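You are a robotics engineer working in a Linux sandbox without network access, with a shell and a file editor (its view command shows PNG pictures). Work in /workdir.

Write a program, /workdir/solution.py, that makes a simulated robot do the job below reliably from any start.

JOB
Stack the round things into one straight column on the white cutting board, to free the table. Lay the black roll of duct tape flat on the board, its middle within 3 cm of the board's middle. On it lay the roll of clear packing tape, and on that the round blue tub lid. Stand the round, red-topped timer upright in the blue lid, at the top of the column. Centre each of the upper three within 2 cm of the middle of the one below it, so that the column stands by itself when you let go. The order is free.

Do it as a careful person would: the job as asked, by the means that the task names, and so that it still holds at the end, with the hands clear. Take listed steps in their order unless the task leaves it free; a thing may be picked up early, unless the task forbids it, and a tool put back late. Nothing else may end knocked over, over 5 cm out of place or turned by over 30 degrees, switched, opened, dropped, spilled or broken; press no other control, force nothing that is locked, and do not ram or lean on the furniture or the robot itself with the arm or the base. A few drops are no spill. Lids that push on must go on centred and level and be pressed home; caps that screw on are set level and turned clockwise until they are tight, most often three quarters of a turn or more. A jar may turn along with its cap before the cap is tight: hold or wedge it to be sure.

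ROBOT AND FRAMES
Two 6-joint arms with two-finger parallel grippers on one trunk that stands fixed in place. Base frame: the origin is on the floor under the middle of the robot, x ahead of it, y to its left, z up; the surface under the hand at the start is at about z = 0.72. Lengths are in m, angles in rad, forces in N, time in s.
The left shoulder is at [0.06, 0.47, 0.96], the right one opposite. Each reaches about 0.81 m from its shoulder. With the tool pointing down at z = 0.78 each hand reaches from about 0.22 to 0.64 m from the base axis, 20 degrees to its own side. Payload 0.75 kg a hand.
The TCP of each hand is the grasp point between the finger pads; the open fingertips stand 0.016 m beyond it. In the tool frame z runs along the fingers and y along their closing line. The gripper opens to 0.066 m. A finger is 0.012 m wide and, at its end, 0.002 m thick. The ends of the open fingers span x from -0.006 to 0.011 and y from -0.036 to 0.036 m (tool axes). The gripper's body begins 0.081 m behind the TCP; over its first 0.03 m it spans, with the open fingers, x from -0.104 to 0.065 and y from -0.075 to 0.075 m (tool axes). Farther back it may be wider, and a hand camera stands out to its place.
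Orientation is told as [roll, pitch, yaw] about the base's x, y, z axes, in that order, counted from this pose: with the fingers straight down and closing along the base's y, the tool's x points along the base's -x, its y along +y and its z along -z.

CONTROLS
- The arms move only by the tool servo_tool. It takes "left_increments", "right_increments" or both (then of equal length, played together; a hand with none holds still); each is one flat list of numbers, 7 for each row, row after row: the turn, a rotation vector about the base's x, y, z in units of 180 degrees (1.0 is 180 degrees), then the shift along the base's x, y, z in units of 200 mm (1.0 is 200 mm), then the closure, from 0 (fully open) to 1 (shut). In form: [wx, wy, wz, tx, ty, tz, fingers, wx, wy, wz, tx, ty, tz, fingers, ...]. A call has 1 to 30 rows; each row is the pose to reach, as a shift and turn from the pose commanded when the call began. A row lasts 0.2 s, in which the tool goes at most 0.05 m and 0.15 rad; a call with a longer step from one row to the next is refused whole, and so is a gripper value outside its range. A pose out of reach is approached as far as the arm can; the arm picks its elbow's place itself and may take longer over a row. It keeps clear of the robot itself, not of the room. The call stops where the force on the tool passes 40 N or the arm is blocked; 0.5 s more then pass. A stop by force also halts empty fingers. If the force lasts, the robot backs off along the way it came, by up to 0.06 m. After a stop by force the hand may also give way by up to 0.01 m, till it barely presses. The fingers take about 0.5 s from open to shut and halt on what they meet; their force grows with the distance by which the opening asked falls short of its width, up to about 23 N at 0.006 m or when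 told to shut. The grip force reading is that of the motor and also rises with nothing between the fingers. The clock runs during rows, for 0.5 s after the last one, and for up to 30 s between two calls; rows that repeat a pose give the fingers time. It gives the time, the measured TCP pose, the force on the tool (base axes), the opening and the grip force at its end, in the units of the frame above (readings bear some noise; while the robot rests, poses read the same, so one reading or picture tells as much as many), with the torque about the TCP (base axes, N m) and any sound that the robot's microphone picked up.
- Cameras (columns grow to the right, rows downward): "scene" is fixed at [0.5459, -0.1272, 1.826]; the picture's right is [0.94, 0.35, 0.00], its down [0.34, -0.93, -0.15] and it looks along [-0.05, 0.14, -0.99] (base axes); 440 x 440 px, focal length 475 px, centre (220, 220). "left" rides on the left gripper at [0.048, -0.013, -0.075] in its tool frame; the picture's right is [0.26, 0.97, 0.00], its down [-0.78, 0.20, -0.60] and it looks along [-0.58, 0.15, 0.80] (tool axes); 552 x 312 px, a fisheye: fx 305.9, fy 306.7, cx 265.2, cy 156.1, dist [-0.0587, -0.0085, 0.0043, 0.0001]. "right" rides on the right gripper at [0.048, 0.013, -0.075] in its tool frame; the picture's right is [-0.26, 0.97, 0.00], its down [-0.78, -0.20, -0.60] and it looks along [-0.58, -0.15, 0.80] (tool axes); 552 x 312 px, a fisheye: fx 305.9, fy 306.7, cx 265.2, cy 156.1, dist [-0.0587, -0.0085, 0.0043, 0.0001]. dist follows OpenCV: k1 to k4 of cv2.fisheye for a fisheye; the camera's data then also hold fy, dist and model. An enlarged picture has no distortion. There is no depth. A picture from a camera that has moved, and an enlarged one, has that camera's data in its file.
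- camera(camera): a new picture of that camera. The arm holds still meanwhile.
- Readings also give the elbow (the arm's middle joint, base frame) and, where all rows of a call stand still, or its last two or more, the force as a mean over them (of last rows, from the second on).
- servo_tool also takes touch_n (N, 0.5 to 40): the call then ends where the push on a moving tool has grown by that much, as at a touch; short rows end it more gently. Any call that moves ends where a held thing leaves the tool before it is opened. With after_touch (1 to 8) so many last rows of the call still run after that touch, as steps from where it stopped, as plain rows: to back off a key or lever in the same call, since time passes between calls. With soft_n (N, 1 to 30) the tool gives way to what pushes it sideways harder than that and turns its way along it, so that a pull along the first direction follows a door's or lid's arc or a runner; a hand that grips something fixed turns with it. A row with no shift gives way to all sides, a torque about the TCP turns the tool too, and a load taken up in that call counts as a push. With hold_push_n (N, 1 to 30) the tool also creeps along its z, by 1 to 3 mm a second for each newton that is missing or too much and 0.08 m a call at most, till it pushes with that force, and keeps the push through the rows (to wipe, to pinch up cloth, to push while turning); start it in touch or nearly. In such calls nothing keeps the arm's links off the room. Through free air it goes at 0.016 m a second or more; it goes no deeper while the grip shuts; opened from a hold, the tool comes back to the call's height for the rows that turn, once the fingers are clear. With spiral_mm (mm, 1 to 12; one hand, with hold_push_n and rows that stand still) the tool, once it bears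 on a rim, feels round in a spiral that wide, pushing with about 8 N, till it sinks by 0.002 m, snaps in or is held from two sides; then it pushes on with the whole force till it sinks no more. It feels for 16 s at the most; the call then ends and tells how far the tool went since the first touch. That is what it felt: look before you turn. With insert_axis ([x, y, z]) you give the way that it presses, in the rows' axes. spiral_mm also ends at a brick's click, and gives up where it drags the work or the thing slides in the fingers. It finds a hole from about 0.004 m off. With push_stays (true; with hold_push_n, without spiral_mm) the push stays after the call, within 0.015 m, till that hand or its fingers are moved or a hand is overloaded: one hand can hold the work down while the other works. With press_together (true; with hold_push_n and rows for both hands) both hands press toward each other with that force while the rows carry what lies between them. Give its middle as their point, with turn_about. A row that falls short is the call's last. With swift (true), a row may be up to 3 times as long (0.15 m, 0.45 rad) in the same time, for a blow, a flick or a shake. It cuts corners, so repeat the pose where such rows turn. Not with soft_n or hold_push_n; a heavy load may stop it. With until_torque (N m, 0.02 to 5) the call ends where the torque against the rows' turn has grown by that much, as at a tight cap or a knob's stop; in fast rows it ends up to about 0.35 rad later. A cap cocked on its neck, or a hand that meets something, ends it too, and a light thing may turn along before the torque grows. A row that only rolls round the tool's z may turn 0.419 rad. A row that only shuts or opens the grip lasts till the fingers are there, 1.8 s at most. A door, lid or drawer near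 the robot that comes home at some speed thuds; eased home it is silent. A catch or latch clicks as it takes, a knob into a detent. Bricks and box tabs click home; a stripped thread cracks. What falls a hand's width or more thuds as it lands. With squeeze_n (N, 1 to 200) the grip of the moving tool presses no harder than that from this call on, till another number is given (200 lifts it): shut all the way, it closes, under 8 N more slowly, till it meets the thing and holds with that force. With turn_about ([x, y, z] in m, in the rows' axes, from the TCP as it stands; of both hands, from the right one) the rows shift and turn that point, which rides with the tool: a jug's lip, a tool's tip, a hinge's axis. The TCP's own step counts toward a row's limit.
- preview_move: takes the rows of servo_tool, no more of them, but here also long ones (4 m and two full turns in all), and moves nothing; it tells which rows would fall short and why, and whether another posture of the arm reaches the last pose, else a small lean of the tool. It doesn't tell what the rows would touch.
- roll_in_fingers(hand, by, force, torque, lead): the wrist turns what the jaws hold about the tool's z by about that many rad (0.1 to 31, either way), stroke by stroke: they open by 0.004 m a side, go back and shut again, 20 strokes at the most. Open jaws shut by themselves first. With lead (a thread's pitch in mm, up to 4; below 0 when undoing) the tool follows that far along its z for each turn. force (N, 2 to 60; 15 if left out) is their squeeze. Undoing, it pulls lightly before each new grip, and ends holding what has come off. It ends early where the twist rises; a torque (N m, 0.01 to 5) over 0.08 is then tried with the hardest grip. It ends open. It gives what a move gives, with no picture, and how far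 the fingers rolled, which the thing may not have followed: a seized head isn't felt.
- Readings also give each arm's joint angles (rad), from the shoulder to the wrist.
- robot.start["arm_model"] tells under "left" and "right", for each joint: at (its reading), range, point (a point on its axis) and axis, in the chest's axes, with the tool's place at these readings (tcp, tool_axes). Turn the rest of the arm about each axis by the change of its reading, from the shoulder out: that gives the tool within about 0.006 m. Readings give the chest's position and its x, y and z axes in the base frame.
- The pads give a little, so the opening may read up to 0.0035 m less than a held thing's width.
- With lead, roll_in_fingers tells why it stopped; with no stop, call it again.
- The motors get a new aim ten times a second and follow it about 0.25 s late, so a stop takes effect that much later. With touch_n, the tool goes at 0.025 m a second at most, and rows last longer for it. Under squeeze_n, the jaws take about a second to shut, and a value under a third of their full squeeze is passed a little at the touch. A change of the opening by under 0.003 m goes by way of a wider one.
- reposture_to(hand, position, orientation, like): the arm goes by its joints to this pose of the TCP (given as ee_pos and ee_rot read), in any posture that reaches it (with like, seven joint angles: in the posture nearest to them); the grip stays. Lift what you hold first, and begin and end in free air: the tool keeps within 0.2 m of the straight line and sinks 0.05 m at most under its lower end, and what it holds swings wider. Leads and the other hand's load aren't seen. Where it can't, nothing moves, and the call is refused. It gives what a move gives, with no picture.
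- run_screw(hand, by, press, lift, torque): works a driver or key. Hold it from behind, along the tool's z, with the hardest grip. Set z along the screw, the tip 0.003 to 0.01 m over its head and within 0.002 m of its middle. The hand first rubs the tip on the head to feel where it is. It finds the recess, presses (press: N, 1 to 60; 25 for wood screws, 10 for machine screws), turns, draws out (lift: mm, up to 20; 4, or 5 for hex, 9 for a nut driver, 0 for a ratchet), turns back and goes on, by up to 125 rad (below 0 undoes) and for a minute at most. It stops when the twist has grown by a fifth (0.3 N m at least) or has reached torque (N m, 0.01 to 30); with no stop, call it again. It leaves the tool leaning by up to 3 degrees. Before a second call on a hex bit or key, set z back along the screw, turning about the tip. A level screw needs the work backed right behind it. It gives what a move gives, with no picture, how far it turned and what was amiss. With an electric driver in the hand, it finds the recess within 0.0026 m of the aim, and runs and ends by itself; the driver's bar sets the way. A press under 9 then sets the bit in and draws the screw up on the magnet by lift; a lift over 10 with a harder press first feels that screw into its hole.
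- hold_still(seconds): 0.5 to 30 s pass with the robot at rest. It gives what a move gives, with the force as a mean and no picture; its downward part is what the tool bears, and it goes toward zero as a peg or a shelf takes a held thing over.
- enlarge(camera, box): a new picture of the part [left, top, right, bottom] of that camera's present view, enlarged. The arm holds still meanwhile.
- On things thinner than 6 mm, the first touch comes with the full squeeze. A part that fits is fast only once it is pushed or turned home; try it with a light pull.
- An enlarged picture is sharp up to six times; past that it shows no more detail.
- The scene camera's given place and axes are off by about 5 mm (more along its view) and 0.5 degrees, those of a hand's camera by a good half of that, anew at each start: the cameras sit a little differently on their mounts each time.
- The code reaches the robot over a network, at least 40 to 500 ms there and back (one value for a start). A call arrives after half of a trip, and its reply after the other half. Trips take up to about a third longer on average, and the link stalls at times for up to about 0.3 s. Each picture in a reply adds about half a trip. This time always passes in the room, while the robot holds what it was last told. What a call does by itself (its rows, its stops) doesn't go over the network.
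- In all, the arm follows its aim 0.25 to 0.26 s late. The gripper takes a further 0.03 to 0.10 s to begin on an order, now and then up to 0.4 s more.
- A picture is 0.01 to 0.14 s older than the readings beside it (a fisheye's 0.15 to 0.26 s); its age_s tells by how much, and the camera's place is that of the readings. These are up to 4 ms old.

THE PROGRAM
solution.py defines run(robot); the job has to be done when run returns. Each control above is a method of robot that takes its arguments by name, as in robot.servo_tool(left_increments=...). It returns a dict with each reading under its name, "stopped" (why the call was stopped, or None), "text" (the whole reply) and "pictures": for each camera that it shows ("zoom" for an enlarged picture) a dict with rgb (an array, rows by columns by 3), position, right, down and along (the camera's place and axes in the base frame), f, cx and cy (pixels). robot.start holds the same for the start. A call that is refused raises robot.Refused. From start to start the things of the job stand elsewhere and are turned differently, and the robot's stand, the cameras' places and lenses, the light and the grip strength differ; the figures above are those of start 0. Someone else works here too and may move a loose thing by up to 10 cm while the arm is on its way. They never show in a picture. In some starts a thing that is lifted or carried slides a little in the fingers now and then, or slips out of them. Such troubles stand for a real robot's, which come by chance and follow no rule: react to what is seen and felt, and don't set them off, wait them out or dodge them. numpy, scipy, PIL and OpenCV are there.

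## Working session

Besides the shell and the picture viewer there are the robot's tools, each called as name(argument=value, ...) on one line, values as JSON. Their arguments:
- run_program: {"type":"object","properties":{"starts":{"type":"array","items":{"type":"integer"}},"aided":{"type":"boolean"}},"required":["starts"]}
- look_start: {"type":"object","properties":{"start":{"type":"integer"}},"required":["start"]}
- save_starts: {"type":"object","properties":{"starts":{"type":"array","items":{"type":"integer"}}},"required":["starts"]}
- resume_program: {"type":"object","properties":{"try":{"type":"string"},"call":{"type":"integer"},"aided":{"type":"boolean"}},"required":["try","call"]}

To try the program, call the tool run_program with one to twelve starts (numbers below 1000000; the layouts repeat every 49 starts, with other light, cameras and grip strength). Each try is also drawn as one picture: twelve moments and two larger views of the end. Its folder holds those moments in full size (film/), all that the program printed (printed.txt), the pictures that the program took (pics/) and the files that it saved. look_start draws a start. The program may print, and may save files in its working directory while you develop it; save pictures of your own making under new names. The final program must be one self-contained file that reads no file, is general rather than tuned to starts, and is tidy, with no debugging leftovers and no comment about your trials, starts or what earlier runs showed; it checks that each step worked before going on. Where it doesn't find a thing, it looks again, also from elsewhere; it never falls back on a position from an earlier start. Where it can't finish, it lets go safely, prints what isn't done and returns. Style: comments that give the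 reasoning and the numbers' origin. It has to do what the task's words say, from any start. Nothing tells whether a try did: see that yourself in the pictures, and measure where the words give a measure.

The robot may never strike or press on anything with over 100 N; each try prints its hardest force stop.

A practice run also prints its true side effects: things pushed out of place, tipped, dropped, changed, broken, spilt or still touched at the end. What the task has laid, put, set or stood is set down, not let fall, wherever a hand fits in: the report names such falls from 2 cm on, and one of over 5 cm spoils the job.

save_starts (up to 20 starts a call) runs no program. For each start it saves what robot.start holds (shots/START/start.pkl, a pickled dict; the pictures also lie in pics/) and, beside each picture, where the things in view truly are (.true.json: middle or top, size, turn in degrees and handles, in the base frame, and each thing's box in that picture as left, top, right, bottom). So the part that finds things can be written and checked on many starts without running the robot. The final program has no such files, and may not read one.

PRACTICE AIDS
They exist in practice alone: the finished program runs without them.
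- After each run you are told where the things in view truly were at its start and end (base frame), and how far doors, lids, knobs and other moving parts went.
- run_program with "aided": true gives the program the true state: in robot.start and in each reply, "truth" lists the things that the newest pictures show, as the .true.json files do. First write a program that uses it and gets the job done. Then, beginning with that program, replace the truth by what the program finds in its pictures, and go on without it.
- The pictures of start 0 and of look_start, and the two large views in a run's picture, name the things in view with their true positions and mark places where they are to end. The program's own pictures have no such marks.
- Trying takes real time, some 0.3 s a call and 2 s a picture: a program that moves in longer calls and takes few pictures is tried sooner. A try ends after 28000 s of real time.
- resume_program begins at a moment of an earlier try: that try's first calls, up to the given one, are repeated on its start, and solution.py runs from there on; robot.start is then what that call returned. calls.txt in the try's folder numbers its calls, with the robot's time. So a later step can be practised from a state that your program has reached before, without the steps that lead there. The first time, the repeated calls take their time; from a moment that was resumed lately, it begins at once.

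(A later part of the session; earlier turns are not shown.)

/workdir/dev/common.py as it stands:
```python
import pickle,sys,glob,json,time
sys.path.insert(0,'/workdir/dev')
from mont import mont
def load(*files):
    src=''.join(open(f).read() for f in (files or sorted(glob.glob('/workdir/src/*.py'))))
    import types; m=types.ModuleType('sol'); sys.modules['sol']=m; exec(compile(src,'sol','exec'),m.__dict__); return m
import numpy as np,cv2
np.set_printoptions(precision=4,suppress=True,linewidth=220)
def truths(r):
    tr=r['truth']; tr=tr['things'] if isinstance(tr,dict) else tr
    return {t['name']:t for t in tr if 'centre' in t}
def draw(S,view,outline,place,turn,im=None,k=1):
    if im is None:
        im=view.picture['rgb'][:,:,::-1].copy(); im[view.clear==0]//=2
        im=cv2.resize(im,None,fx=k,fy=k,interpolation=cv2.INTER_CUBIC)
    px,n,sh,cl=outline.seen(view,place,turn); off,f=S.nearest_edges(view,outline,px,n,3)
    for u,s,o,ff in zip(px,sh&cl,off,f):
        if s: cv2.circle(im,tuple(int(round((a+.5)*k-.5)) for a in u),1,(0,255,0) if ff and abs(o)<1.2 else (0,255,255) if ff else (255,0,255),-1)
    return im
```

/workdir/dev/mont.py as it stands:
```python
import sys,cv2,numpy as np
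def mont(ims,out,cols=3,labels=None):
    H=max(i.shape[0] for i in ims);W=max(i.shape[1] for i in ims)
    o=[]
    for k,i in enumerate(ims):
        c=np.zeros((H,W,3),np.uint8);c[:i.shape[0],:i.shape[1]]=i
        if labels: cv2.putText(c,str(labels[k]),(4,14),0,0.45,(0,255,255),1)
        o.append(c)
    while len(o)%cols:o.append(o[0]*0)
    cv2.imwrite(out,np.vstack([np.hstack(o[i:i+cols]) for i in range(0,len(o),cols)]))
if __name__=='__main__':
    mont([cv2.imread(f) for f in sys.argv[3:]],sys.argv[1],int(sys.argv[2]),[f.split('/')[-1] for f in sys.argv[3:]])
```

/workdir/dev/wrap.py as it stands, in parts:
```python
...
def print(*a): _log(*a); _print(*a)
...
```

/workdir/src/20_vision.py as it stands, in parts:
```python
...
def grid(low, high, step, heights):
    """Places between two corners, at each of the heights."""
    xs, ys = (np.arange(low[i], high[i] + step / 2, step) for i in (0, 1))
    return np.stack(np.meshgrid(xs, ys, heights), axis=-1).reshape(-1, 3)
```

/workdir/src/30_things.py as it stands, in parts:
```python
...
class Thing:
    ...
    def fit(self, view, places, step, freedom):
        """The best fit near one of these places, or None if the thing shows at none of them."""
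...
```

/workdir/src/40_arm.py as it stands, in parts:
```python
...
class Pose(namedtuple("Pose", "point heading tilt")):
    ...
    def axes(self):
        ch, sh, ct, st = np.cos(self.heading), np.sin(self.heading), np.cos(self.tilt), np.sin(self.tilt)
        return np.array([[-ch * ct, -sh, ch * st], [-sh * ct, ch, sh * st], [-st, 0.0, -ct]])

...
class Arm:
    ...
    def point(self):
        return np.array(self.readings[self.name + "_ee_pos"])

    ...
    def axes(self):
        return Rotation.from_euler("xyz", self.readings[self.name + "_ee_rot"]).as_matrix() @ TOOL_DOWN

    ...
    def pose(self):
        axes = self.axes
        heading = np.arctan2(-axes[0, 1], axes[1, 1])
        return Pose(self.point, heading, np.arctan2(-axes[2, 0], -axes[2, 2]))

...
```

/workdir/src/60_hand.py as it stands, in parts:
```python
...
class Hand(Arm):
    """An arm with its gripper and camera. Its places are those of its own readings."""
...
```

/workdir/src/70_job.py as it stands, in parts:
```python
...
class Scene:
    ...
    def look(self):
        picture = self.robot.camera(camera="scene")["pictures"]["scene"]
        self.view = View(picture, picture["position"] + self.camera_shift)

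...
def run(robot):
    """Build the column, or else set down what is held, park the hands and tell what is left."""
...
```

View /tmp/show.png

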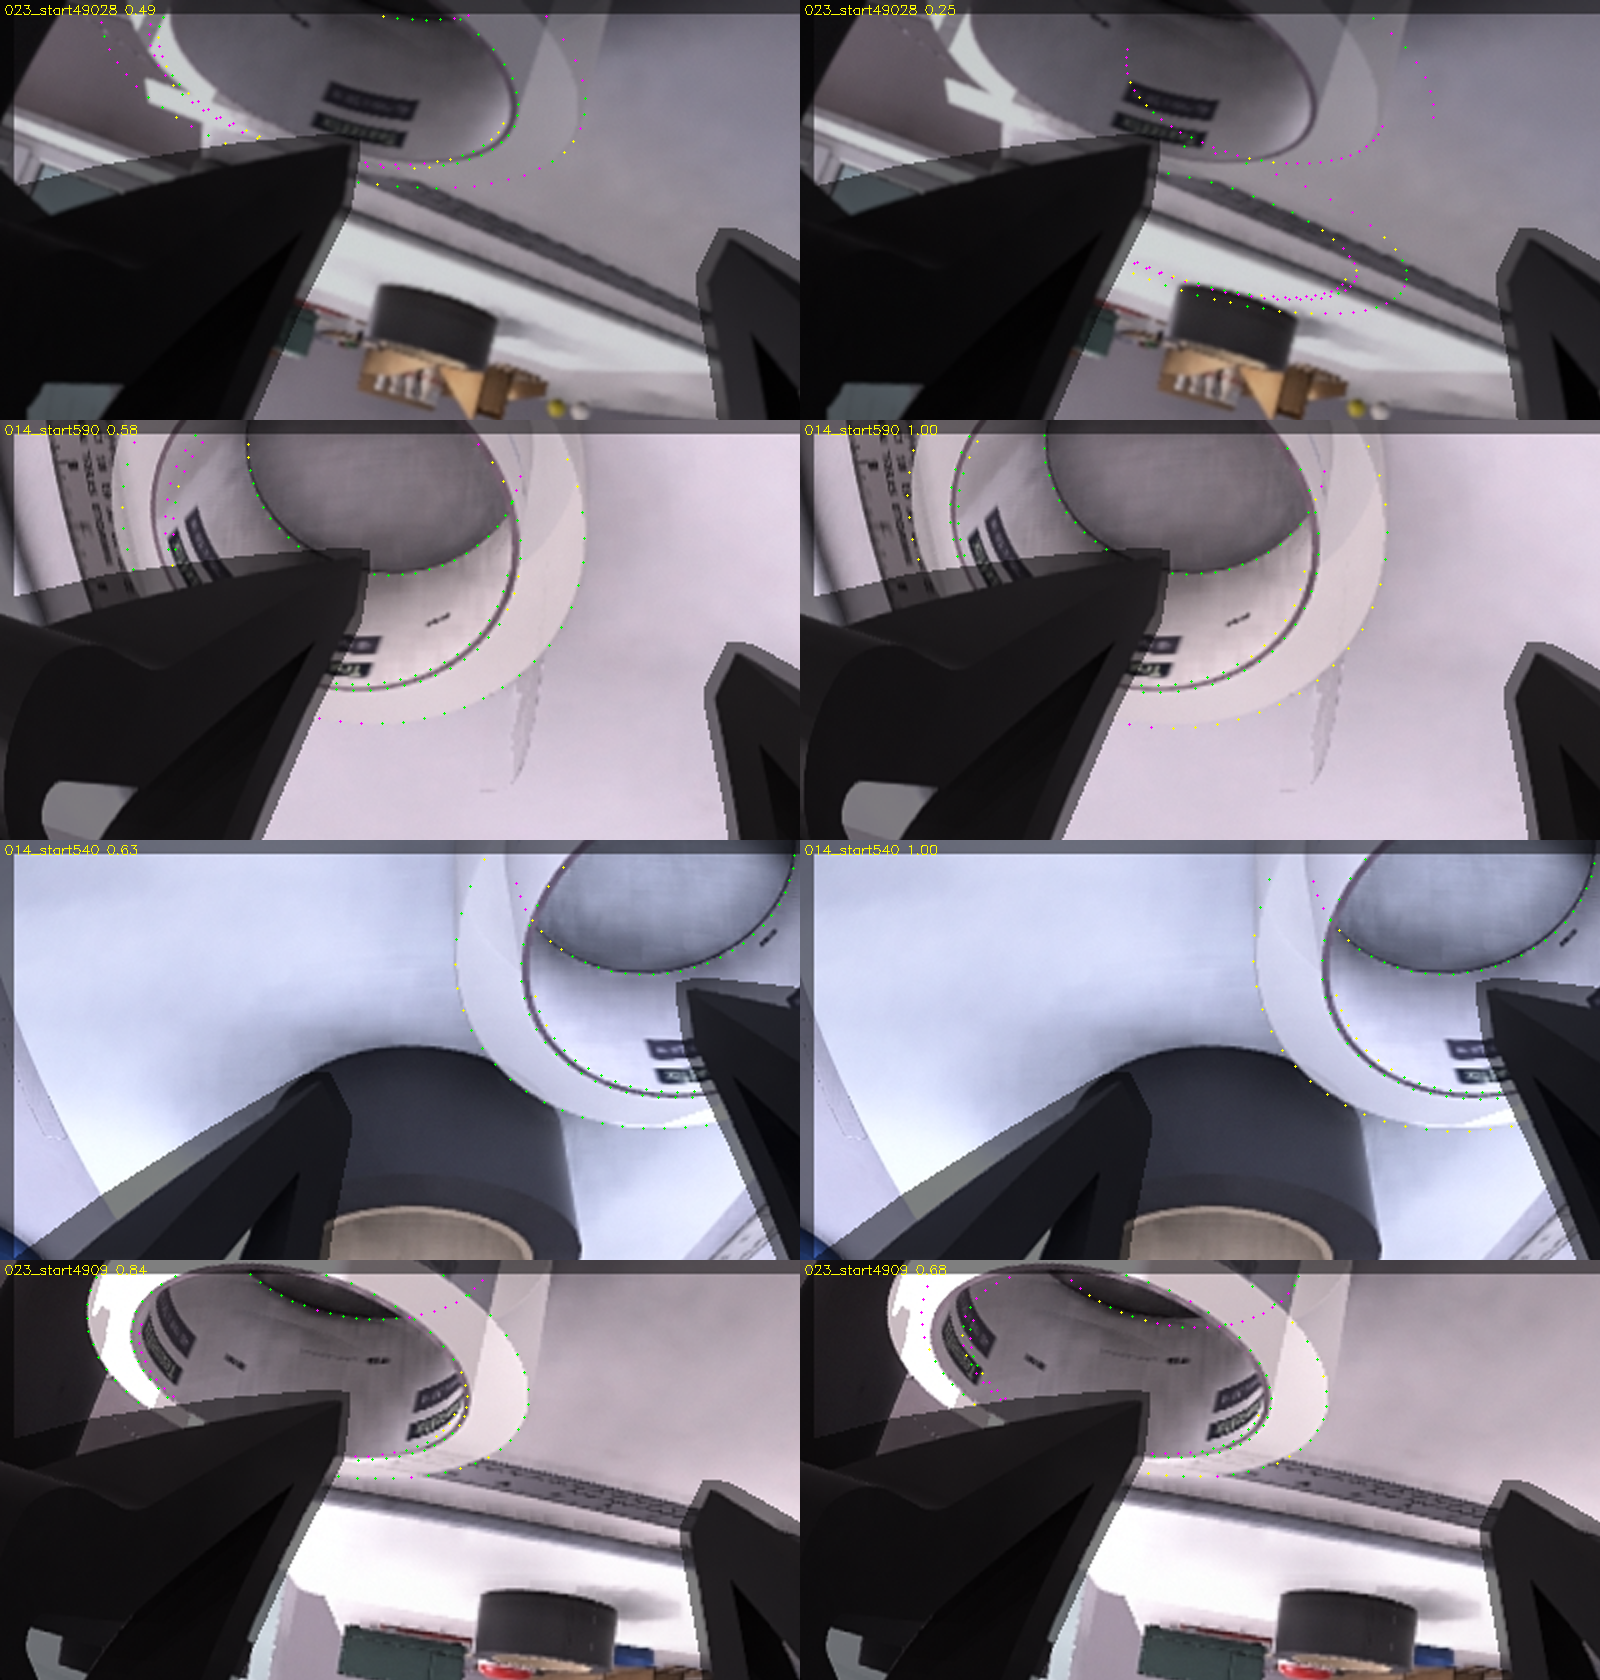

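```bash
cd /workdir/dev && cat > near_test.py <<'EOF'
from common import *
from multiprocessing import Pool
S=load()
NAMES = {'duct tape': 'duct tape', 'packing tape': 'packing tape roll', 'tub lid': 'tub lid', 'timer': 'kitchen timer'}
class R: pass
SH=(1,1.5,2)
def one(run):
    rng=np.random.default_rng(0)
    start,P=pickle.load(open(run+'/pics.pkl','rb')); T={}; out=[]
    rb=R(); rb.start=start; rd=dict(start); H={c:S.Hand(rb,c,rd,[]) for c in ('left','right')}
    for n,k,held,r in P:
        if r.get('truth'): T.update(truths(r))
        if k!='camera' or held: continue
        c=list(r['pictures'])[0]
        if c=='scene': continue
        h=H[c]; rb.camera=lambda camera: r; p=r['pictures'][c]
        ax=np.array([p[k] for k in ("right","down","along")]).T@h.camera_axes
        rd[c+'_ee_pos']=p['position']-ax@h.camera_place; rd[c+'_ee_rot']=S.Rotation.from_matrix(ax@S.TOOL_DOWN).as_euler('xyz')
        ds={t:np.linalg.norm(np.array(T[NAMES[t.name]]['centre'])-(h.point+0.05*h.axes[:,2])) for t in S.COLUMN if NAMES[t.name] in T}
        t=min(ds,key=ds.get)
        if ds[t]>0.13: continue
        tr=T[NAMES[t.name]]; foot=np.array(tr['centre'])-[0,0,tr['size'][2]/2]
        near=h.point[2]-foot[2]<t.height+0.06
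        row=[]
        for sh in SH:
            v=h.look(sh); fs=[]
            for i in range(2):
                g=foot+rng.uniform(-1,1,3)*[.003,.003,.004]
                places=S.grid(g-0.024,g+0.024,0.004,g[2]+np.array([-0.009,0,0.009]))
                f=t.fit(v,places,0.004,S.HAND_FREEDOM)
                fs.append(None if f is None else (f.place+f.turn[:,2]*t.height-foot-t.height*S.UP,f.support,f.turn[:,2]))
            row.append(fs)
        out.append((run.split('start')[-1],n,t.name,bool(near),round(float(h.pose.tilt),2),row))
    return out
if __name__=='__main__':
    runs=[r for a in sys.argv[1:] for r in sorted(glob.glob(f'/workdir/runs/{a}_*'))]
    with Pool(2) as p: res=sum(p.map(one,runs),[])
    pickle.dump(res,open('/tmp/nt.pkl','wb'))
EOF
cat > near_rep.py <<'EOF'
import pickle,numpy as np
res=pickle.load(open('/tmp/nt.pkl','rb'))
for name in ('duct tape','packing tape','tub lid','timer'):
  for near in (False,True):
    R=[r for r in res if r[2]==name and r[3]==near]
    for j,sh in enumerate((1,1.5,2)):
        F=[f for r in R for f in r[5][j]]; ok=[f for f in F if f]
        if not ok: continue
        d=np.array([np.linalg.norm(r[5][j][0][0]-r[5][j][1][0]) for r in R if all(r[5][j])])*1000
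        e=np.array([f[0] for f in ok])*1000
        print(name[:4],'near' if near else 'far ',sh,f'miss {len(F)-len(ok)}/{len(F)} sup10% {np.percentile([f[1] for f in ok],10):.2f} repeat 90% {np.percentile(d,90):.1f} max {d.max():.1f} z {e[:,2].mean():.1f}±{e[:,2].std():.1f} xy {np.hypot(e[:,0],e[:,1]).mean():.1f}', sorted({(r[0],r[1]) for r in R if not all(r[5][j])})[:5])
EOF
export OMP_NUM_THREADS=1; time python near_test.py 013 014 023 && python near_rep.py
```

```text
duct far  1 miss 0/114 sup10% 0.98 repeat 90% 0.0 max 0.1 z 0.6±3.3 xy 4.6 []
duct far  1.5 miss 0/114 sup10% 0.99 repeat 90% 0.0 max 0.1 z 0.8±3.3 xy 4.6 []
duct far  2 miss 0/114 sup10% 0.99 repeat 90% 0.1 max 0.2 z 1.1±3.3 xy 4.5 []
duct near 1 miss 2/144 sup10% 0.98 repeat 90% 0.0 max 0.2 z 1.1±2.9 xy 4.9 [('49028', 37)]
duct near 1.5 miss 2/144 sup10% 0.98 repeat 90% 0.1 max 0.5 z 1.1±2.9 xy 4.9 [('49028', 37)]
duct near 2 miss 2/144 sup10% 0.98 repeat 90% 0.1 max 0.2 z 1.1±2.9 xy 4.9 [('49028', 37)]
pack far  1 miss 0/116 sup10% 0.91 repeat 90% 0.1 max 1.5 z -0.3±3.4 xy 4.9 []
pack far  1.5 miss 6/116 sup10% 0.80 repeat 90% 0.2 max 2.8 z -0.8±3.6 xy 5.1 [('32', 110), ('490003', 82), ('490003', 94)]
pack far  2 miss 34/116 sup10% 0.73 repeat 90% 0.4 max 0.8 z -1.6±3.9 xy 5.6 [('30', 47), ('32', 77), ('32', 110), ('33', 73), ('490003', 82)]
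pack near 1 miss 5/132 sup10% 0.84 repeat 90% 0.2 max 4.0 z 0.6±2.5 xy 4.3 [('29', 51), ('49028', 139), ('49028', 141)]
pack near 1.5 miss 3/132 sup10% 0.82 repeat 90% 1.0 max 7.0 z -0.0±3.1 xy 4.6 [('49028', 139), ('49028', 141)]
pack near 2 miss 0/132 sup10% 0.83 repeat 90% 0.2 max 8.0 z -0.5±3.8 xy 4.8 []
tub  far  1 miss 0/76 sup10% 1.00 repeat 90% 0.1 max 0.5 z 0.2±3.2 xy 3.7 []
tub  far  1.5 miss 0/76 sup10% 1.00 repeat 90% 0.3 max 0.5 z -0.5±3.4 xy 4.1 []
tub  far  2 miss 0/76 sup10% 1.00 repeat 90% 0.6 max 1.7 z -0.9±3.5 xy 4.5 []
tub  near 1 miss 0/90 sup10% 1.00 repeat 90% 0.4 max 2.6 z 0.6±2.8 xy 3.2 []
tub  near 1.5 miss 0/90 sup10% 1.00 repeat 90% 0.3 max 5.3 z 0.5±2.8 xy 3.2 []
tub  near 2 miss 0/90 sup10% 1.00 repeat 90% 1.4 max 5.9 z -0.6±3.8 xy 4.1 []
time far  1 miss 0/74 sup10% 1.00 repeat 90% 0.3 max 0.5 z -0.9±2.7 xy 5.3 []
time far  1.5 miss 0/74 sup10% 1.00 repeat 90% 0.4 max 1.2 z -1.1±2.7 xy 5.5 []
time far  2 miss 0/74 sup10% 1.00 repeat 90% 0.8 max 1.8 z -1.4±2.9 xy 5.6 []
time near 1 miss 0/82 sup10% 0.95 repeat 90% 0.2 max 2.6 z 0.9±2.2 xy 5.8 []
time near 1.5 miss 0/82 sup10% 1.00 repeat 90% 0.2 max 0.8 z 0.8±2.2 xy 5.9 []
time near 2 miss 0/82 sup10% 1.00 repeat 90% 0.3 max 0.5 z 0.6±2.3 xy 6.0 []
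real	8m23.709s
user	14m20.357s
sys	0m10.037s
```

```bash
cd /workdir && ls && ls src dev && cat dev/build.sh && wc -l src/*.py
```

```text
__pycache__
dev
pics
runs
shots
solution.py
src
start0
dev:
a.png
a1.png
b.png
b0.png
b1.png
base0.py
bias.py
build.sh
c.png
common.py
dims.py
e1.py
e2.py
e3.py
ed.py
fingerfit.py
h1.py
held.pkl
heldset.py
holds.py
inj_a.py
inject.py
items.pkl
kin.py
lg.py
lid.py
lint.py
margins.py
margins_hand.py
mont.py
moves.py
near_rep.py
near_test.py
o0.txt
o1.txt
p.png
p1.py
plot.py
s1.py
sheet.py
show.py
src_013
survey_all.py
t1.py
thingfit.py
v1.py
v2.py
v3.py
v4.py
v5.py
wrap.py

src:
10_head.py
20_vision.py
30_things.py
40_arm.py
50_plan.py
60_hand.py
70_job.py
#!/bin/bash
cd /workdir
python - "$@" <<'PY'
import sys,glob
parts=[open(f).read().strip('\n') for f in sorted(glob.glob('src/*.py'))]
if sys.argv[1:]!=['final']:
    parts+=[open(f).read().strip('\n') for f in ['dev/wrap.py']+sys.argv[1:]]
open('solution.py','w').write('\n\n\n'.join(parts)+'\n')
PY
python -m py_compile solution.py && wc -l solution.py
   57 src/10_head.py
  217 src/20_vision.py
  127 src/30_things.py
  208 src/40_arm.py
  140 src/50_plan.py
  248 src/60_hand.py
  259 src/70_job.py
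 1256 total
```

```bash
cd /workdir && cat src/10_head.py src/20_vision.py
```

```text
"""Stack duct tape, packing tape, tub lid and timer into one column on the cutting board.

Each thing is found in the scene camera, measured again in the hand camera just before it is
gripped, carried low, set down by feel and measured once more where it stands. The rolls and the
lid are wider than the gripper and are pinched at their wall; the timer is gripped across its
middle. Where no single arm reaches both ends of the way, the thing changes hands on the board.
"""
from collections import namedtuple
from contextlib import suppress
from dataclasses import dataclass
from itertools import dropwhile

import cv2
import numpy as np
from scipy.optimize import least_squares
from scipy.spatial.transform import Rotation

# Lengths are in m and angles in rad; places are in the robot's base frame unless noted.
TABLE_Z = 0.72                  # given with the task
BOARD_Z = TABLE_Z + 0.0115      # the board is 11.5 mm thick
FULL_OPEN = 0.066               # the gripper's widest opening
UP = np.array([0.0, 0.0, 1.0])


class Trouble(Exception):
    """A step did not work out; the text says what was seen or felt."""


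def unit(v):
    return v / np.linalg.norm(v, axis=-1, keepdims=True)


def at_height(point, z):
    return np.array([point[0], point[1], z])


def apart(a, b):
    """Distance between two places as seen from above."""
    return float(np.hypot(a[0] - b[0], a[1] - b[1]))


def flat(points):
    """Places as seen from above, as complex numbers: a product with exp(1j * angle) turns them."""
    points = np.asarray(points)
    return points[..., 0] + 1j * points[..., 1]


def about_z(angle):
    return Rotation.from_rotvec(angle * UP).as_matrix()


def ring_of(radius, count):
    """Points on a level circle round the origin."""
    angle = np.linspace(0, 2 * np.pi, count, endpoint=False)
    return radius * np.stack([np.cos(angle), np.sin(angle), np.zeros(count)], axis=1)


# ----------------------------------------------------------------------------------------------
# Seeing: known outlines are laid onto the edges in a picture
# ----------------------------------------------------------------------------------------------

GREY, BLUE, RED = range(3)                  # the tones of a picture
MORE, LESS, EITHER = range(3)               # the kinds of edge: more or less of its tone inside


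class View:
    """A picture and its camera. Colours count as shares of the bright table's, which undoes any cast."""

    def __init__(self, picture, position=None, axes=None):
        self.picture = picture
        self.position = np.array(picture["position"] if position is None else position, float)
        self.axes = np.array([picture[k] for k in ("right", "down", "along")] if axes is None else axes, float)
        rgb = cv2.GaussianBlur(picture["rgb"].astype(np.float32), (0, 0), 0.7)
        table = np.maximum(np.percentile(rgb, 85, axis=(0, 1)), 40.0)   # it fills well over 15 % of a view
        grey = (rgb / table).mean(axis=2)
        # All channels are cut off where the first one is, or blown-out white would take on a colour.
        red, green, blue = np.moveaxis(np.minimum(rgb / table, 255 / table.max()), 2, 0)
        self.tones = np.stack([grey, (blue - red) / (grey + 0.5), red - green])     # blue counts in shade too
        self.clear = np.zeros(red.shape, np.uint8)      # 1 where neither border nor finger is in the way
        self.clear[3:-3, 3:-3] = 1

    def project(self, points):
        """The pixels (column, row) at which these points show; the fisheye's formula is OpenCV's."""
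        lens = self.picture
        rays = (points - self.position) @ self.axes.T
        if lens.get("model") == "fisheye":
            radius = np.hypot(rays[..., 0], rays[..., 1]) + 1e-9
            angle = np.minimum(np.arctan2(radius, rays[..., 2]), 1.5)
            scale = angle * (1 + sum(k * angle ** (2 * i + 2) for i, k in enumerate(lens["dist"]))) / radius
        else:
            scale = 1.0 / np.maximum(rays[..., 2], 1e-3)
        return rays[..., :2] * scale[..., None] * [lens["f"], lens.get("fy", lens["f"])] + [lens["cx"], lens["cy"]]

    def scale_at(self, point):
        """Pixels for each metre at this point's distance."""
        return self.picture["f"] / np.linalg.norm(point - self.position)

    def cells(self, pixels):
        """Row and column of these pixels, kept inside the picture."""
        rows, columns = self.clear.shape
        return (np.clip(np.rint(pixels[..., 1]), 0, rows - 1).astype(int),
                np.clip(np.rint(pixels[..., 0]), 0, columns - 1).astype(int))

    def paint(self, image, points):
        """Set the image to 0 where the convex body with these corners shows."""
        cv2.fillConvexPoly(image, cv2.convexHull(self.project(points).astype(np.int32)), 0)

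    def sample(self, image, pixels):
        """The image's values at a two-dimensional array of pixels, interpolated."""
        pixels = pixels.astype(np.float32)
        return cv2.remap(image, pixels[..., 0], pixels[..., 1], cv2.INTER_LINEAR, borderMode=cv2.BORDER_REPLICATE)


def shrunk(picture, by):
    """A hand camera's picture with so many times fewer pixels each way."""
    rgb = cv2.resize(picture["rgb"], None, fx=1 / by, fy=1 / by, interpolation=cv2.INTER_AREA)
    return dict(picture, rgb=rgb, f=picture["f"] / by, fy=picture["fy"] / by,
                cx=(picture["cx"] + 0.5) / by - 0.5, cy=(picture["cy"] + 0.5) / by - 0.5)


@dataclass
class Outline:
    """Points on the edges of a shape, in its own frame; each field has one entry for each point."""
    points: np.ndarray
    along: np.ndarray       # the edge's direction
    outward: np.ndarray     # across the edge, away from the inside
    faces: np.ndarray       # normals of the two faces that meet here; seen if just one faces the camera
    tone: np.ndarray
    kind: np.ndarray
    contrast: np.ndarray    # the least change of tone that counts as this edge
    main: np.ndarray        # whether the edge is sure to show, so that a fit can be judged by it

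    @classmethod
    def of(cls, points, along, outward, tone, kind, contrast, main=True, faces=None):
        count = len(points)
        if faces is None:
            faces = np.tile([UP, -UP], (count, 1, 1))
        vectors = (np.broadcast_to(v, (count, 3)) for v in (points, along, outward))
        return cls(*vectors, faces, *(np.full(count, x) for x in (tone, kind, contrast, main)))

    def __add__(self, other):
        return Outline(*(np.concatenate(pair) for pair in zip(vars(self).values(), vars(other).values())))

    def seen(self, view, place, turn):
        """The points' pixels and outward normals, whether they form an edge from here, and whether in clear view.

        `place` may be a list of places.
        """
        points = np.asarray(place)[..., None, :] + self.points @ turn.T
        pixels = view.project(points)
        along = view.project(points + 1e-3 * self.along @ turn.T) - pixels
        outward = view.project(points + 1e-3 * self.outward @ turn.T) - pixels
        normals = unit(along[..., ::-1] * [1, -1] + 1e-9)
        normals *= np.where((normals * outward).sum(-1, keepdims=True) < 0, -1, 1)
        facing = ((view.position - points)[..., None, :] * (self.faces @ turn.T)).sum(-1) > 0
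        shows = facing[..., 0] != facing[..., 1]
        return pixels, normals, shows, view.clear[view.cells(pixels)] > 0


def rim(radius, height, tone, kind, contrast, main=True, faces=None):
    """A level circle. `faces` gives the slopes (degrees) of the normals of the faces that meet in it."""
    outward = ring_of(1.0, 56)
    if faces is not None:
        faces = np.stack([np.cos(a) * outward + np.sin(a) * UP for a in np.radians(faces)], axis=1)
    points = radius * outward + height * UP
    return Outline.of(points, np.cross(UP, outward), outward, tone, kind, contrast, main, faces)


def stroke(start, end, outward, count, kind, contrast):
    """A straight grey edge."""
    start, end = np.array(start, float), np.array(end, float)
    points = start + np.linspace(0, 1, count)[:, None] * (end - start)
    return Outline.of(points, unit(end - start), np.array(outward, float), GREY, kind, contrast)


def likely_places(view, outline, places, step, count, turns=(np.eye(3),)):
    """The few (place, turn) pairs of a grid at which the outline meets the most edges that run its way."""
    if len(places) == 0:
        return []
    # Edges are sorted into 16 directions and widened by a good half step, so that the grid cannot miss them.
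    size = 2 * int(np.ceil(0.6 * step * view.scale_at(places.mean(axis=0)))) + 1
    blot = cv2.getStructuringElement(cv2.MORPH_ELLIPSE, (size, size))
    directions = np.arange(16) * np.pi / 8
    slopes = np.zeros((3, 16, *view.clear.shape), np.float32)
    for tone in set(outline.tone):
        dx, dy = (cv2.Sobel(view.tones[tone], cv2.CV_32F, *order) / 4 for order in ((1, 0), (0, 1)))
        strength, direction = np.hypot(dx, dy), np.arctan2(dy, dx)
        for i, way in enumerate(directions):
            slopes[tone, i] = cv2.dilate((strength * (np.cos(direction - way) > 0.93)).astype(np.float32), blot)
    scores = np.zeros((len(turns), len(places)))
    for t, turn in enumerate(turns):
        for first in range(0, len(places), 2000):
            pixels, normals, shows, clear = outline.seen(view, places[first:first + 2000], turn)
            way = np.rint(np.arctan2(normals[..., 1], normals[..., 0]) * 8 / np.pi).astype(int)
            cells = view.cells(pixels)
            rising = slopes[(outline.tone, way % 16, *cells)] * (outline.kind != MORE)
            falling = slopes[(outline.tone, (way + 8) % 16, *cells)] * (outline.kind != LESS)
            slope = np.maximum(rising, falling)
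            worth = slope / (slope + outline.contrast) * (shows & clear)
            # Hidden points count a little against a place, or a scrap of edge at the border would win.
            scores[t, first:first + 2000] = worth.sum(-1) / (1 + (shows * np.where(clear, 1.0, 0.4)).sum(-1))
    best = []
    for _ in range(count):
        t, i = np.unravel_index(np.argmax(scores), scores.shape)
        if scores[t, i] <= 0:
            break
        best.append((places[i], turns[t]))
        scores[:, np.linalg.norm(places - places[i], axis=1) < 3.5 * step] = 0
    return best


def nearest_edges(view, outline, pixels, normals, reach):
    """For each point, how far along its normal (px) its edge lies, and whether there is one."""
    offsets = np.arange(-reach - 1.5, reach + 1.51, 0.5)
    line = pixels[:, None] + offsets[:, None] * normals[:, None]
    values = np.choose(outline.tone[:, None], [view.sample(tone, line) for tone in view.tones])
    fall = values[:, :-6] - values[:, 6:]       # across 3 px, about the blur of an edge
    response = np.choose(outline.kind[:, None], [fall, -fall, np.abs(fall)])
    offsets = offsets[3:-3]
    # Near peaks are preferred to far ones, and the chosen one is refined by a parabola.
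    peaks = (response[:, 1:-1] >= response[:, :-2]) & (response[:, 1:-1] >= response[:, 2:])
    best = np.argmax(response[:, 1:-1] * peaks * np.exp(-(offsets[1:-1] / reach) ** 2), axis=1) + 1
    before, peak, after = (response[np.arange(len(best)), best + i] for i in (-1, 0, 1))
    between = np.clip((after - before) / (2 * np.maximum(2 * peak - before - after, 1e-6)), -1, 1)
    return offsets[best] + 0.5 * between, (peak > outline.contrast) & (peak >= np.maximum(before, after))


Fit = namedtuple("Fit", "place turn support in_view matches")


def snap(view, outline, place, turn, freedom):
    """Pull the outline onto the picture's edges.

    `freedom` tells how far it is expected to shift along (m) and turn about (rad) x, y and z.
    The fit's support is the share of the main points in view that end within 1.2 px of an edge.
    """
    def posed(x):
        change = x * freedom
        return place + change[:3], Rotation.from_rotvec(change[3:]).as_matrix() @ turn

    x = np.zeros(6)
    for reach in (9, 6, 4, 3, 3):       # px: from a grid's error down to the blur of an edge
        pixels, normals, shows, clear = outline.seen(view, *posed(x))
        offsets, found = nearest_edges(view, outline, pixels, normals, reach)
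        use = shows & clear & found
        if use.sum() < 10:
            return Fit(place, turn, 0.0, 0.0, 0)
        goals = pixels[use] + offsets[use, None] * normals[use]

        def misfit(x, points=outline.points[use], goals=goals, normals=normals[use], soft=reach / 4):
            where, turned = posed(x)
            miss = ((view.project(where + points @ turned.T) - goals) * normals).sum(-1)
            # Cauchy's loss lets stray edges count little; x itself holds the fit to its freedom.
            return np.r_[np.sign(miss) * soft * np.sqrt(np.log1p((miss / soft) ** 2)), x]

        x = least_squares(misfit, x, max_nfev=15).x
    pixels, normals, shows, clear = outline.seen(view, *posed(x))
    offsets, found = nearest_edges(view, outline, pixels, normals, 3)
    matched = shows & clear & found & (np.abs(offsets) < 1.2)
    main, judged = shows & outline.main, shows & clear & outline.main
    support, in_view = (matched & main).sum() / max(judged.sum(), 1), judged.sum() / max(main.sum(), 1)
    return Fit(*posed(x), support, in_view, matched.sum())


def best_fit(fits):
    return max(fits, key=lambda fit: fit.matches, default=None)


def grid(low, high, step, heights):
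    """Places between two corners, at each of the heights."""
    xs, ys = (np.arange(low[i], high[i] + step / 2, step) for i in (0, 1))
    return np.stack(np.meshgrid(xs, ys, heights), axis=-1).reshape(-1, 3)
```

```bash
cd /workdir && cat src/30_things.py src/40_arm.py
```

```text
# ----------------------------------------------------------------------------------------------
# The things. Sizes and tones were measured in close pictures. A place is the middle of a foot.
# ----------------------------------------------------------------------------------------------

@dataclass(eq=False)
class Thing:
    """A round thing of the column: its sizes, its grip and its looks."""
    name: str
    radius: float
    height: float
    seat: float             # height at which the next thing rests on it
    wall: float             # radius of the middle of the pinched wall; 0 if gripped across
    tip_height: float       # how high over its foot the fingertips grip
    opening: float          # how far the fingers are open as they reach round it
    held_width: tuple       # the opening's range with the thing in the fingers
    creep: float            # how far the closing fingers wedge it ahead
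    top: np.ndarray         # points on its top
    tones: tuple            # the top's ranges of GREY, BLUE and RED
    outline: Outline

    def hull(self, place, margin):
        """Corners of an upright cylinder round the thing."""
        return np.concatenate([place + ring_of(self.radius + margin, 24) + z * UP for z in (0, self.height)])

    def has_colour(self, view, places):
        """For each place, whether most of what shows of the top would have the thing's colour."""
        cells = view.cells(view.project(np.asarray(places)[..., None, :] + self.top))
        low, high = np.transpose(self.tones)
        tones, clear = np.moveaxis(view.tones, 0, 2)[cells], view.clear[cells] > 0
        return (((tones > low) & (tones < high)).all(-1) & clear).sum(-1) > 0.6 * clear.sum(-1)

    def fit(self, view, places, step, freedom):
        """The best fit near one of these places, or None if the thing shows at none of them."""
        places = places[self.has_colour(view, places)]
        starts = likely_places(view, self.outline, places, step, 3)
        fits = [snap(view, self.outline, *start, freedom) for start in starts]
        # The things' own edges give a support of 0.8 to 1, chance edges of 0.5 at the most.
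        return best_fit(f for f in fits if f.support > 0.7 and f.in_view > 0.3 and self.has_colour(view, f.place))


ANY, NEUTRAL = (-9, 9), (-0.15, 0.15)
TOP_EDGE, FOOT_EDGE, FAR_INSIDE = (90, 0), (0, -90), (180, -90)     # the faces that meet in a rim

DUCT_TAPE = Thing(
    "duct tape", radius=0.0575, height=0.048, seat=0.048,
    wall=0.048, tip_height=0.018, opening=FULL_OPEN, held_width=(0.012, 0.036), creep=0.007,
    top=ring_of(0.049, 12) + 0.048 * UP, tones=((0, 0.68), NEUTRAL, NEUTRAL),
    outline=rim(0.0411, 0.048, GREY, MORE, 0.06)                        # the cardboard core against the black
    + rim(0.0575, 0.048, GREY, LESS, 0.06, faces=TOP_EDGE)
    + rim(0.0575, 0.0, GREY, LESS, 0.06, main=False, faces=FOOT_EDGE))
PACKING_TAPE = Thing(
    "packing tape", radius=0.0525, height=0.048, seat=0.048,
    wall=0.045, tip_height=0.018, opening=FULL_OPEN, held_width=(0.008, 0.032), creep=0.007,
    top=ring_of(0.046, 12) + 0.048 * UP, tones=((0.48, 9), NEUTRAL, NEUTRAL),
    outline=rim(0.040, 0.048, GREY, LESS, 0.03)                         # the core's dark end; the film hardly shows
    + rim(0.0378, 0.048, GREY, MORE, 0.03, main=False, faces=FAR_INSIDE)
    + rim(0.039, 0.0, GREY, LESS, 0.04, main=False, faces=FAR_INSIDE)
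    + rim(0.0525, 0.048, GREY, EITHER, 0.02, main=False)
    + rim(0.0525, 0.0, GREY, EITHER, 0.02, main=False, faces=FOOT_EDGE))
LID = Thing(
    "tub lid", radius=0.055, height=0.018, seat=0.004,
    wall=0.054, tip_height=0.008, opening=0.03, held_width=(0.0008, 0.010), creep=0.002,
    top=ring_of(0.044, 12) + 0.005 * UP, tones=(ANY, (0.15, 9), ANY),
    outline=rim(0.0546, 0.018, BLUE, MORE, 0.04, faces=TOP_EDGE)
    + rim(0.0544, 0.018, GREY, EITHER, 0.03, main=False, faces=FOOT_EDGE)   # the glossy wall may mirror the table
    + rim(0.0539, 0.003, BLUE, MORE, 0.04, main=False, faces=FOOT_EDGE))
TIMER = Thing(
    "timer", radius=0.031, height=0.062, seat=0.062,
    wall=0.0, tip_height=0.016, opening=FULL_OPEN, held_width=(0.052, 0.0645), creep=0.0,
    top=ring_of(0.015, 12) + 0.061 * UP, tones=(ANY, ANY, (0.25, 9)),
    outline=rim(0.0309, 0.0502, RED, MORE, 0.08, faces=(10, -90))       # the red cap's foot and rounded shoulder
    + rim(0.0295, 0.0557, RED, MORE, 0.08, faces=(10, 55))
    + rim(0.026, 0.0586, RED, MORE, 0.08, faces=(55, 90)))
COLUMN = [DUCT_TAPE, PACKING_TAPE, LID, TIMER]


def level_of(thing):
    """The height of the thing's foot in the finished column."""
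    return BOARD_Z + sum(lower.seat for lower in COLUMN[:COLUMN.index(thing)])


BOARD_HALF = np.array([0.23, 0.157])        # half its length and width


def board_outline():
    """The straight parts of the top face's edges; the corners are rounded over 0.025 m."""
    x, y = BOARD_HALF
    strokes = []
    for s in (1, -1):
        strokes += [stroke([0.025 - x, s * y, 0], [x - 0.025, s * y, 0], [0, s, 0], 20, MORE, 0.03),
                    stroke([s * x, 0.025 - y, 0], [s * x, y - 0.025, 0], [s, 0, 0], 14, MORE, 0.03)]
    return sum(strokes[1:], strokes[0])


def finger_outline():
    """The open fingers as their camera sees them, in tool axes: end, far inner edge, near outer edge."""
    strokes = []
    for s in (1, -1):
        strokes += [stroke([-0.0009, s * 0.033, 0.016], [0.0068, s * 0.033, 0.016], [0, -s, 0], 6, LESS, 0.08),
                    stroke([-0.0026, s * 0.0332, 0.014], [-0.0161, s * 0.0369, -0.024], [0, -s, 0], 14, LESS, 0.08),
                    stroke([0.008, s * 0.036, 0.015], [0.012, s * 0.0436, -0.004], [1, 0, 1], 12, LESS, 0.08)]
    return sum(strokes[1:], strokes[0])


def finger_hull(side, opening, depths):
    """Corners of one finger's cross-sections at these distances behind its tip, in tool axes.

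    The tip's size is given with the task; the tapers are those that the hand's camera shows.
    """
    return np.array([[x, side * (opening / 2 + y), 0.016 - d] for d in depths
                     for x in (-0.002 - 0.36 * d, 0.008 + 0.25 * d) for y in (0.1 * d, 0.003 + 0.45 * d)])


BOARD, FINGERS = board_outline(), finger_outline()


def fit_board(view, freedom, last=None):
    """The board where it was last, or else anywhere in front of the robot; None if it does not show."""
    def best_of(starts):
        fits = [snap(view, BOARD, *start, freedom) for start in starts]
        return best_fit(f for f in fits if f.support > 0.65 and f.in_view > 0.6 and abs(f.place[2] - BOARD_Z) < 0.04)

    fit = best_of([(last.place, last.turn)]) if last else None
    turns = [about_z(angle) for angle in np.radians(np.arange(-90, 90, 5))]
    places = grid([0.3, -0.35], [0.8, 0.35], 0.015, [BOARD_Z])
    return fit or best_of(likely_places(view, BOARD, places, 0.015, 4, turns))

# ----------------------------------------------------------------------------------------------
# The arms
# ----------------------------------------------------------------------------------------------

TOOL_DOWN = np.diag([-1.0, 1.0, -1.0])      # the tool's axes at roll = pitch = yaw = 0
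JOINTS = [0, 1, 3, 4, 5, 6]                 # the third of the seven readings is no real joint
# Friction leaves each joint this far (rad) behind its command. Measured in free air, and taken
# a tenth smaller: too little is made up by the next correction, too much would overshoot.
JOINT_LAG = np.array([0.0025, 0.016, 0.008, 0.002, 0.0035, 0.003])
# Shoulder and elbow also sag under the arm's weight: rad for each metre that the tool stands out.
JOINT_SAG = np.array([0.0, 0.03, 0.025, 0.0, 0.0, 0.0])


class Pose(namedtuple("Pose", "point heading tilt")):
    """A pose of the TCP with a level closing line.

    The fingers lean by `tilt` from straight down towards the compass direction `heading`.
    Leaning about the closing line keeps the pads upright, so what they hold stays level.
    """

    @property
    def axes(self):
        ch, sh, ct, st = np.cos(self.heading), np.sin(self.heading), np.cos(self.tilt), np.sin(self.tilt)
        return np.array([[-ch * ct, -sh, ch * st], [-sh * ct, ch, sh * st], [-st, 0.0, -ct]])

    @property
    def ahead(self):
        return np.array([np.cos(self.heading), np.sin(self.heading), 0.0])

    def shifted(self, by):
        return self._replace(point=self.point + by)

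    def towards(self, other, share):
        return Pose(*(a + (b - a) * share for a, b in zip(self, other)))


class Arm:
    """One arm: its kinematics, its readings, and moves that allow for the joints' friction."""

    def __init__(self, robot, name, readings):
        self.robot, self.name, self.readings = robot, name, readings
        self.side = 1 if name == "left" else -1
        model = robot.start["arm_model"][name]
        chest, turn = np.array(robot.start["chest position"]), np.array(robot.start["chest axes"])
        self.rest = np.array(model["at"])[JOINTS]
        self.pivots = chest + np.array(model["point"])[JOINTS] @ turn
        self.spindles = unit(np.array(model["axis"])[JOINTS] @ turn)
        self.rest_tcp = chest + np.array(model["tcp"]) @ turn
        self.rest_axes = Rotation.from_matrix((np.array(model["tool_axes"]) @ turn).T).as_matrix()
        self.shoulder, elbow, wrist = self.pivots[[1, 2, 4]]
        self.upper_arm = np.linalg.norm(elbow - self.shoulder)
        self.forearm = np.linalg.norm(wrist - elbow)
        self.hand_length = np.linalg.norm(self.rest_tcp - wrist)
        # How far from upright the upper arm leans with its joint at the end of its range.
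        lean = np.arccos((elbow - self.shoulder)[2] / self.upper_arm)
        self.lean_limit = lean + model["range"][1][1] - model["at"][1]
        self.lag = np.zeros(6)      # how far friction holds each joint behind its command just now
        self.opening = FULL_OPEN    # as commanded; `width` is the reading

    @property
    def point(self):
        return np.array(self.readings[self.name + "_ee_pos"])

    @property
    def axes(self):
        return Rotation.from_euler("xyz", self.readings[self.name + "_ee_rot"]).as_matrix() @ TOOL_DOWN

    @property
    def pose(self):
        axes = self.axes
        heading = np.arctan2(-axes[0, 1], axes[1, 1])
        return Pose(self.point, heading, np.arctan2(-axes[2, 0], -axes[2, 2]))

    @property
    def width(self):
        return self.readings[self.name + "_width"]

    @property
    def joints(self):
        return np.array(self.readings[self.name + "_joint angles"])[JOINTS]

    def forward(self, joints):
        """The TCP's place, axes and Jacobian at these joint angles."""
        turn, shift, pivots, spindles = np.eye(3), np.zeros(3), [], []
        steps = Rotation.from_rotvec(self.spindles * (joints - self.rest)[:, None]).as_matrix()
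        for step, pivot, spindle in zip(steps, self.pivots, self.spindles):
            pivots.append(turn @ pivot + shift)
            spindles.append(turn @ spindle)
            shift = shift + turn @ (pivot - step @ pivot)
            turn = turn @ step
        point = turn @ self.rest_tcp + shift
        jacobian = np.vstack([np.cross(spindles, point - np.array(pivots)).T, np.transpose(spindles)])
        return point, turn @ self.rest_axes, jacobian

    def command_for(self, joints, lag):
        """The place and axes that must be commanded for the joints to come to rest at these angles."""
        return self.forward(joints + lag + JOINT_SAG * self.forward(joints)[2][2])[:2]

    def inverse(self, pose, joints):
        """The joint angles for this pose that lie nearest to the given ones."""
        for _ in range(20):
            point, axes, jacobian = self.forward(joints)
            miss = np.r_[pose.point - point, Rotation.from_matrix(pose.axes @ axes.T).as_rotvec()]
            if np.abs(miss).max() < 1e-5:
                break
            step = np.linalg.solve(jacobian.T @ jacobian + 1e-5 * np.eye(6), jacobian.T @ miss)
            joints = joints + np.clip(step, -0.2, 0.2)
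        return joints

    def wrist_of(self, pose):
        """The wrist's centre at this pose, from the shoulder."""
        return pose.point - self.hand_length * pose.axes[:, 2] - self.shoulder

    def span(self, height):
        """How far out the wrist may go at this height over the shoulder.

        15 mm short of a straight elbow, where the arm would be hard to steer, and 0.05 rad short
        of the shoulder's end stop, which limits it when the wrist is low.
        """
        stretch = np.sqrt((self.upper_arm + self.forearm - 0.015) ** 2 - height ** 2)
        lean = self.lean_limit - 0.05
        drop = np.clip(self.upper_arm * np.cos(lean) - height, 0.0, self.forearm)
        return np.minimum(stretch, self.upper_arm * np.sin(lean) + np.sqrt(self.forearm ** 2 - drop ** 2))

    def forearm_slope(self, out, height):
        """How steeply the forearm points down with the wrist so far out and so high."""
        distance = np.hypot(out, height)
        cosine = (distance ** 2 + self.forearm ** 2 - self.upper_arm ** 2) / (2 * distance * self.forearm)
        return np.arccos(np.clip(cosine, -1, 1)) - np.arctan2(height, out)

    def reach_left(self, pose):
        """By how much (m) the arm could reach farther out; negative if the pose is too far."""
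        wrist = self.wrist_of(pose)
        return self.span(wrist[2]) - np.hypot(wrist[0], wrist[1])

    def within_reach(self, pose):
        """The pose itself or, if it is too far, the nearest one at the same height."""
        return pose.shifted(min(self.reach_left(pose), 0.0) * unit(at_height(self.wrist_of(pose), 0.0)))

    def send(self, rows):
        """One call of the servo. A row is a turn (rad) and a shift (m); a stop raises Trouble."""
        closure = 1.0 - self.opening / FULL_OPEN
        numbers = [float(x) for row in rows for x in (*(row[:3] / np.pi), *(row[3:] / 0.2), closure)]
        try:
            reply = self.robot.servo_tool(**{self.name + "_increments": numbers})
        except self.robot.Refused as refusal:
            raise Trouble(f"a move of the {self.name} arm was refused: {refusal}") from None
        self.readings.update(reply)
        if reply["stopped"]:
            self.lag = np.zeros(6)      # a stop puts the command back to where the tool is
            raise Trouble(reply["stopped"])

    def play(self, poses):
        """Run through these poses, one a row, with each joint's lag added to its command."""
        joints, lag = self.joints, self.lag
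        start, start_axes = self.command_for(joints, lag)
        rows, last = [], np.zeros(6)
        for pose in poses:
            before, joints = joints, self.inverse(self.within_reach(pose), joints)
            # The lag turns round with the joint, within the first 2 mm or so of the way.
            lag = np.clip(lag + 8.0 * (joints - before), -JOINT_LAG, JOINT_LAG)
            point, axes = self.command_for(joints, lag)
            row = np.r_[Rotation.from_matrix(axes @ start_axes.T).as_rotvec(), point - start]
            # A row may turn 0.15 rad and go 0.05 m at the most.
            parts = int(max(np.linalg.norm((row - last)[:3]) / 0.14, np.linalg.norm((row - last)[3:]) / 0.048)) + 1
            rows += [last + (row - last) * (i + 1) / parts for i in range(parts)]
            last = row
        rows.append(last)               # one row at rest lets the arm settle
        done = np.zeros(6)
        for first in range(0, len(rows), 30):
            batch = rows[first:first + 30]
            undo = Rotation.from_rotvec(done[:3]).inv()
            self.send([np.r_[(Rotation.from_rotvec(r[:3]) * undo).as_rotvec(), r[3:] - done[3:]] for r in batch])
            done = batch[-1]
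        self.lag = np.clip(joints + lag - self.joints, -JOINT_LAG, JOINT_LAG)

    def follow(self, waypoints, speed):
        """Go through the waypoints at about this speed (m/s), with a soft start and stop."""
        poses = [self.pose, *waypoints]
        # A turn counts as the way that a point 0.25 m out would go.
        legs = [max(np.linalg.norm(b.point - a.point), 0.25 * np.hypot(b.heading - a.heading, b.tilt - a.tilt), 1e-6)
                for a, b in zip(poses, poses[1:])]
        way = np.r_[0.0, np.cumsum(legs)]
        count = int(way[-1] / (0.2 * speed)) + 2
        rows = np.arange(count)
        pace = np.minimum(np.minimum(rows + 1, count - rows), 3.0)      # three rows to speed up or slow down
        path = []
        for place in np.interp(np.cumsum(pace) / pace.sum() * way[-1], way, np.arange(len(poses))):
            i = min(int(place), len(poses) - 2)
            path.append(poses[i].towards(poses[i + 1], place - i))
        self.play(path)

    def settle(self, pose, within, blocked=0.03):
        """Correct what is left of a move, three times at the most. Friction explains no miss over `blocked`."""
        for _ in range(3):
            miss = np.linalg.norm(self.within_reach(pose).point - self.point)
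            if miss < within:
                return
            if miss > blocked:
                raise Trouble(f"the {self.name} hand stopped {miss * 1000:.0f} mm short of its aim")
            self.play([pose])

    def set_fingers(self, opening, rows=4):
        """Open or shut the fingers at rest; they need 0.5 s and may begin 0.5 s late, at 0.2 s a row."""
        self.opening = opening
        self.send([np.zeros(6)] * rows)
```

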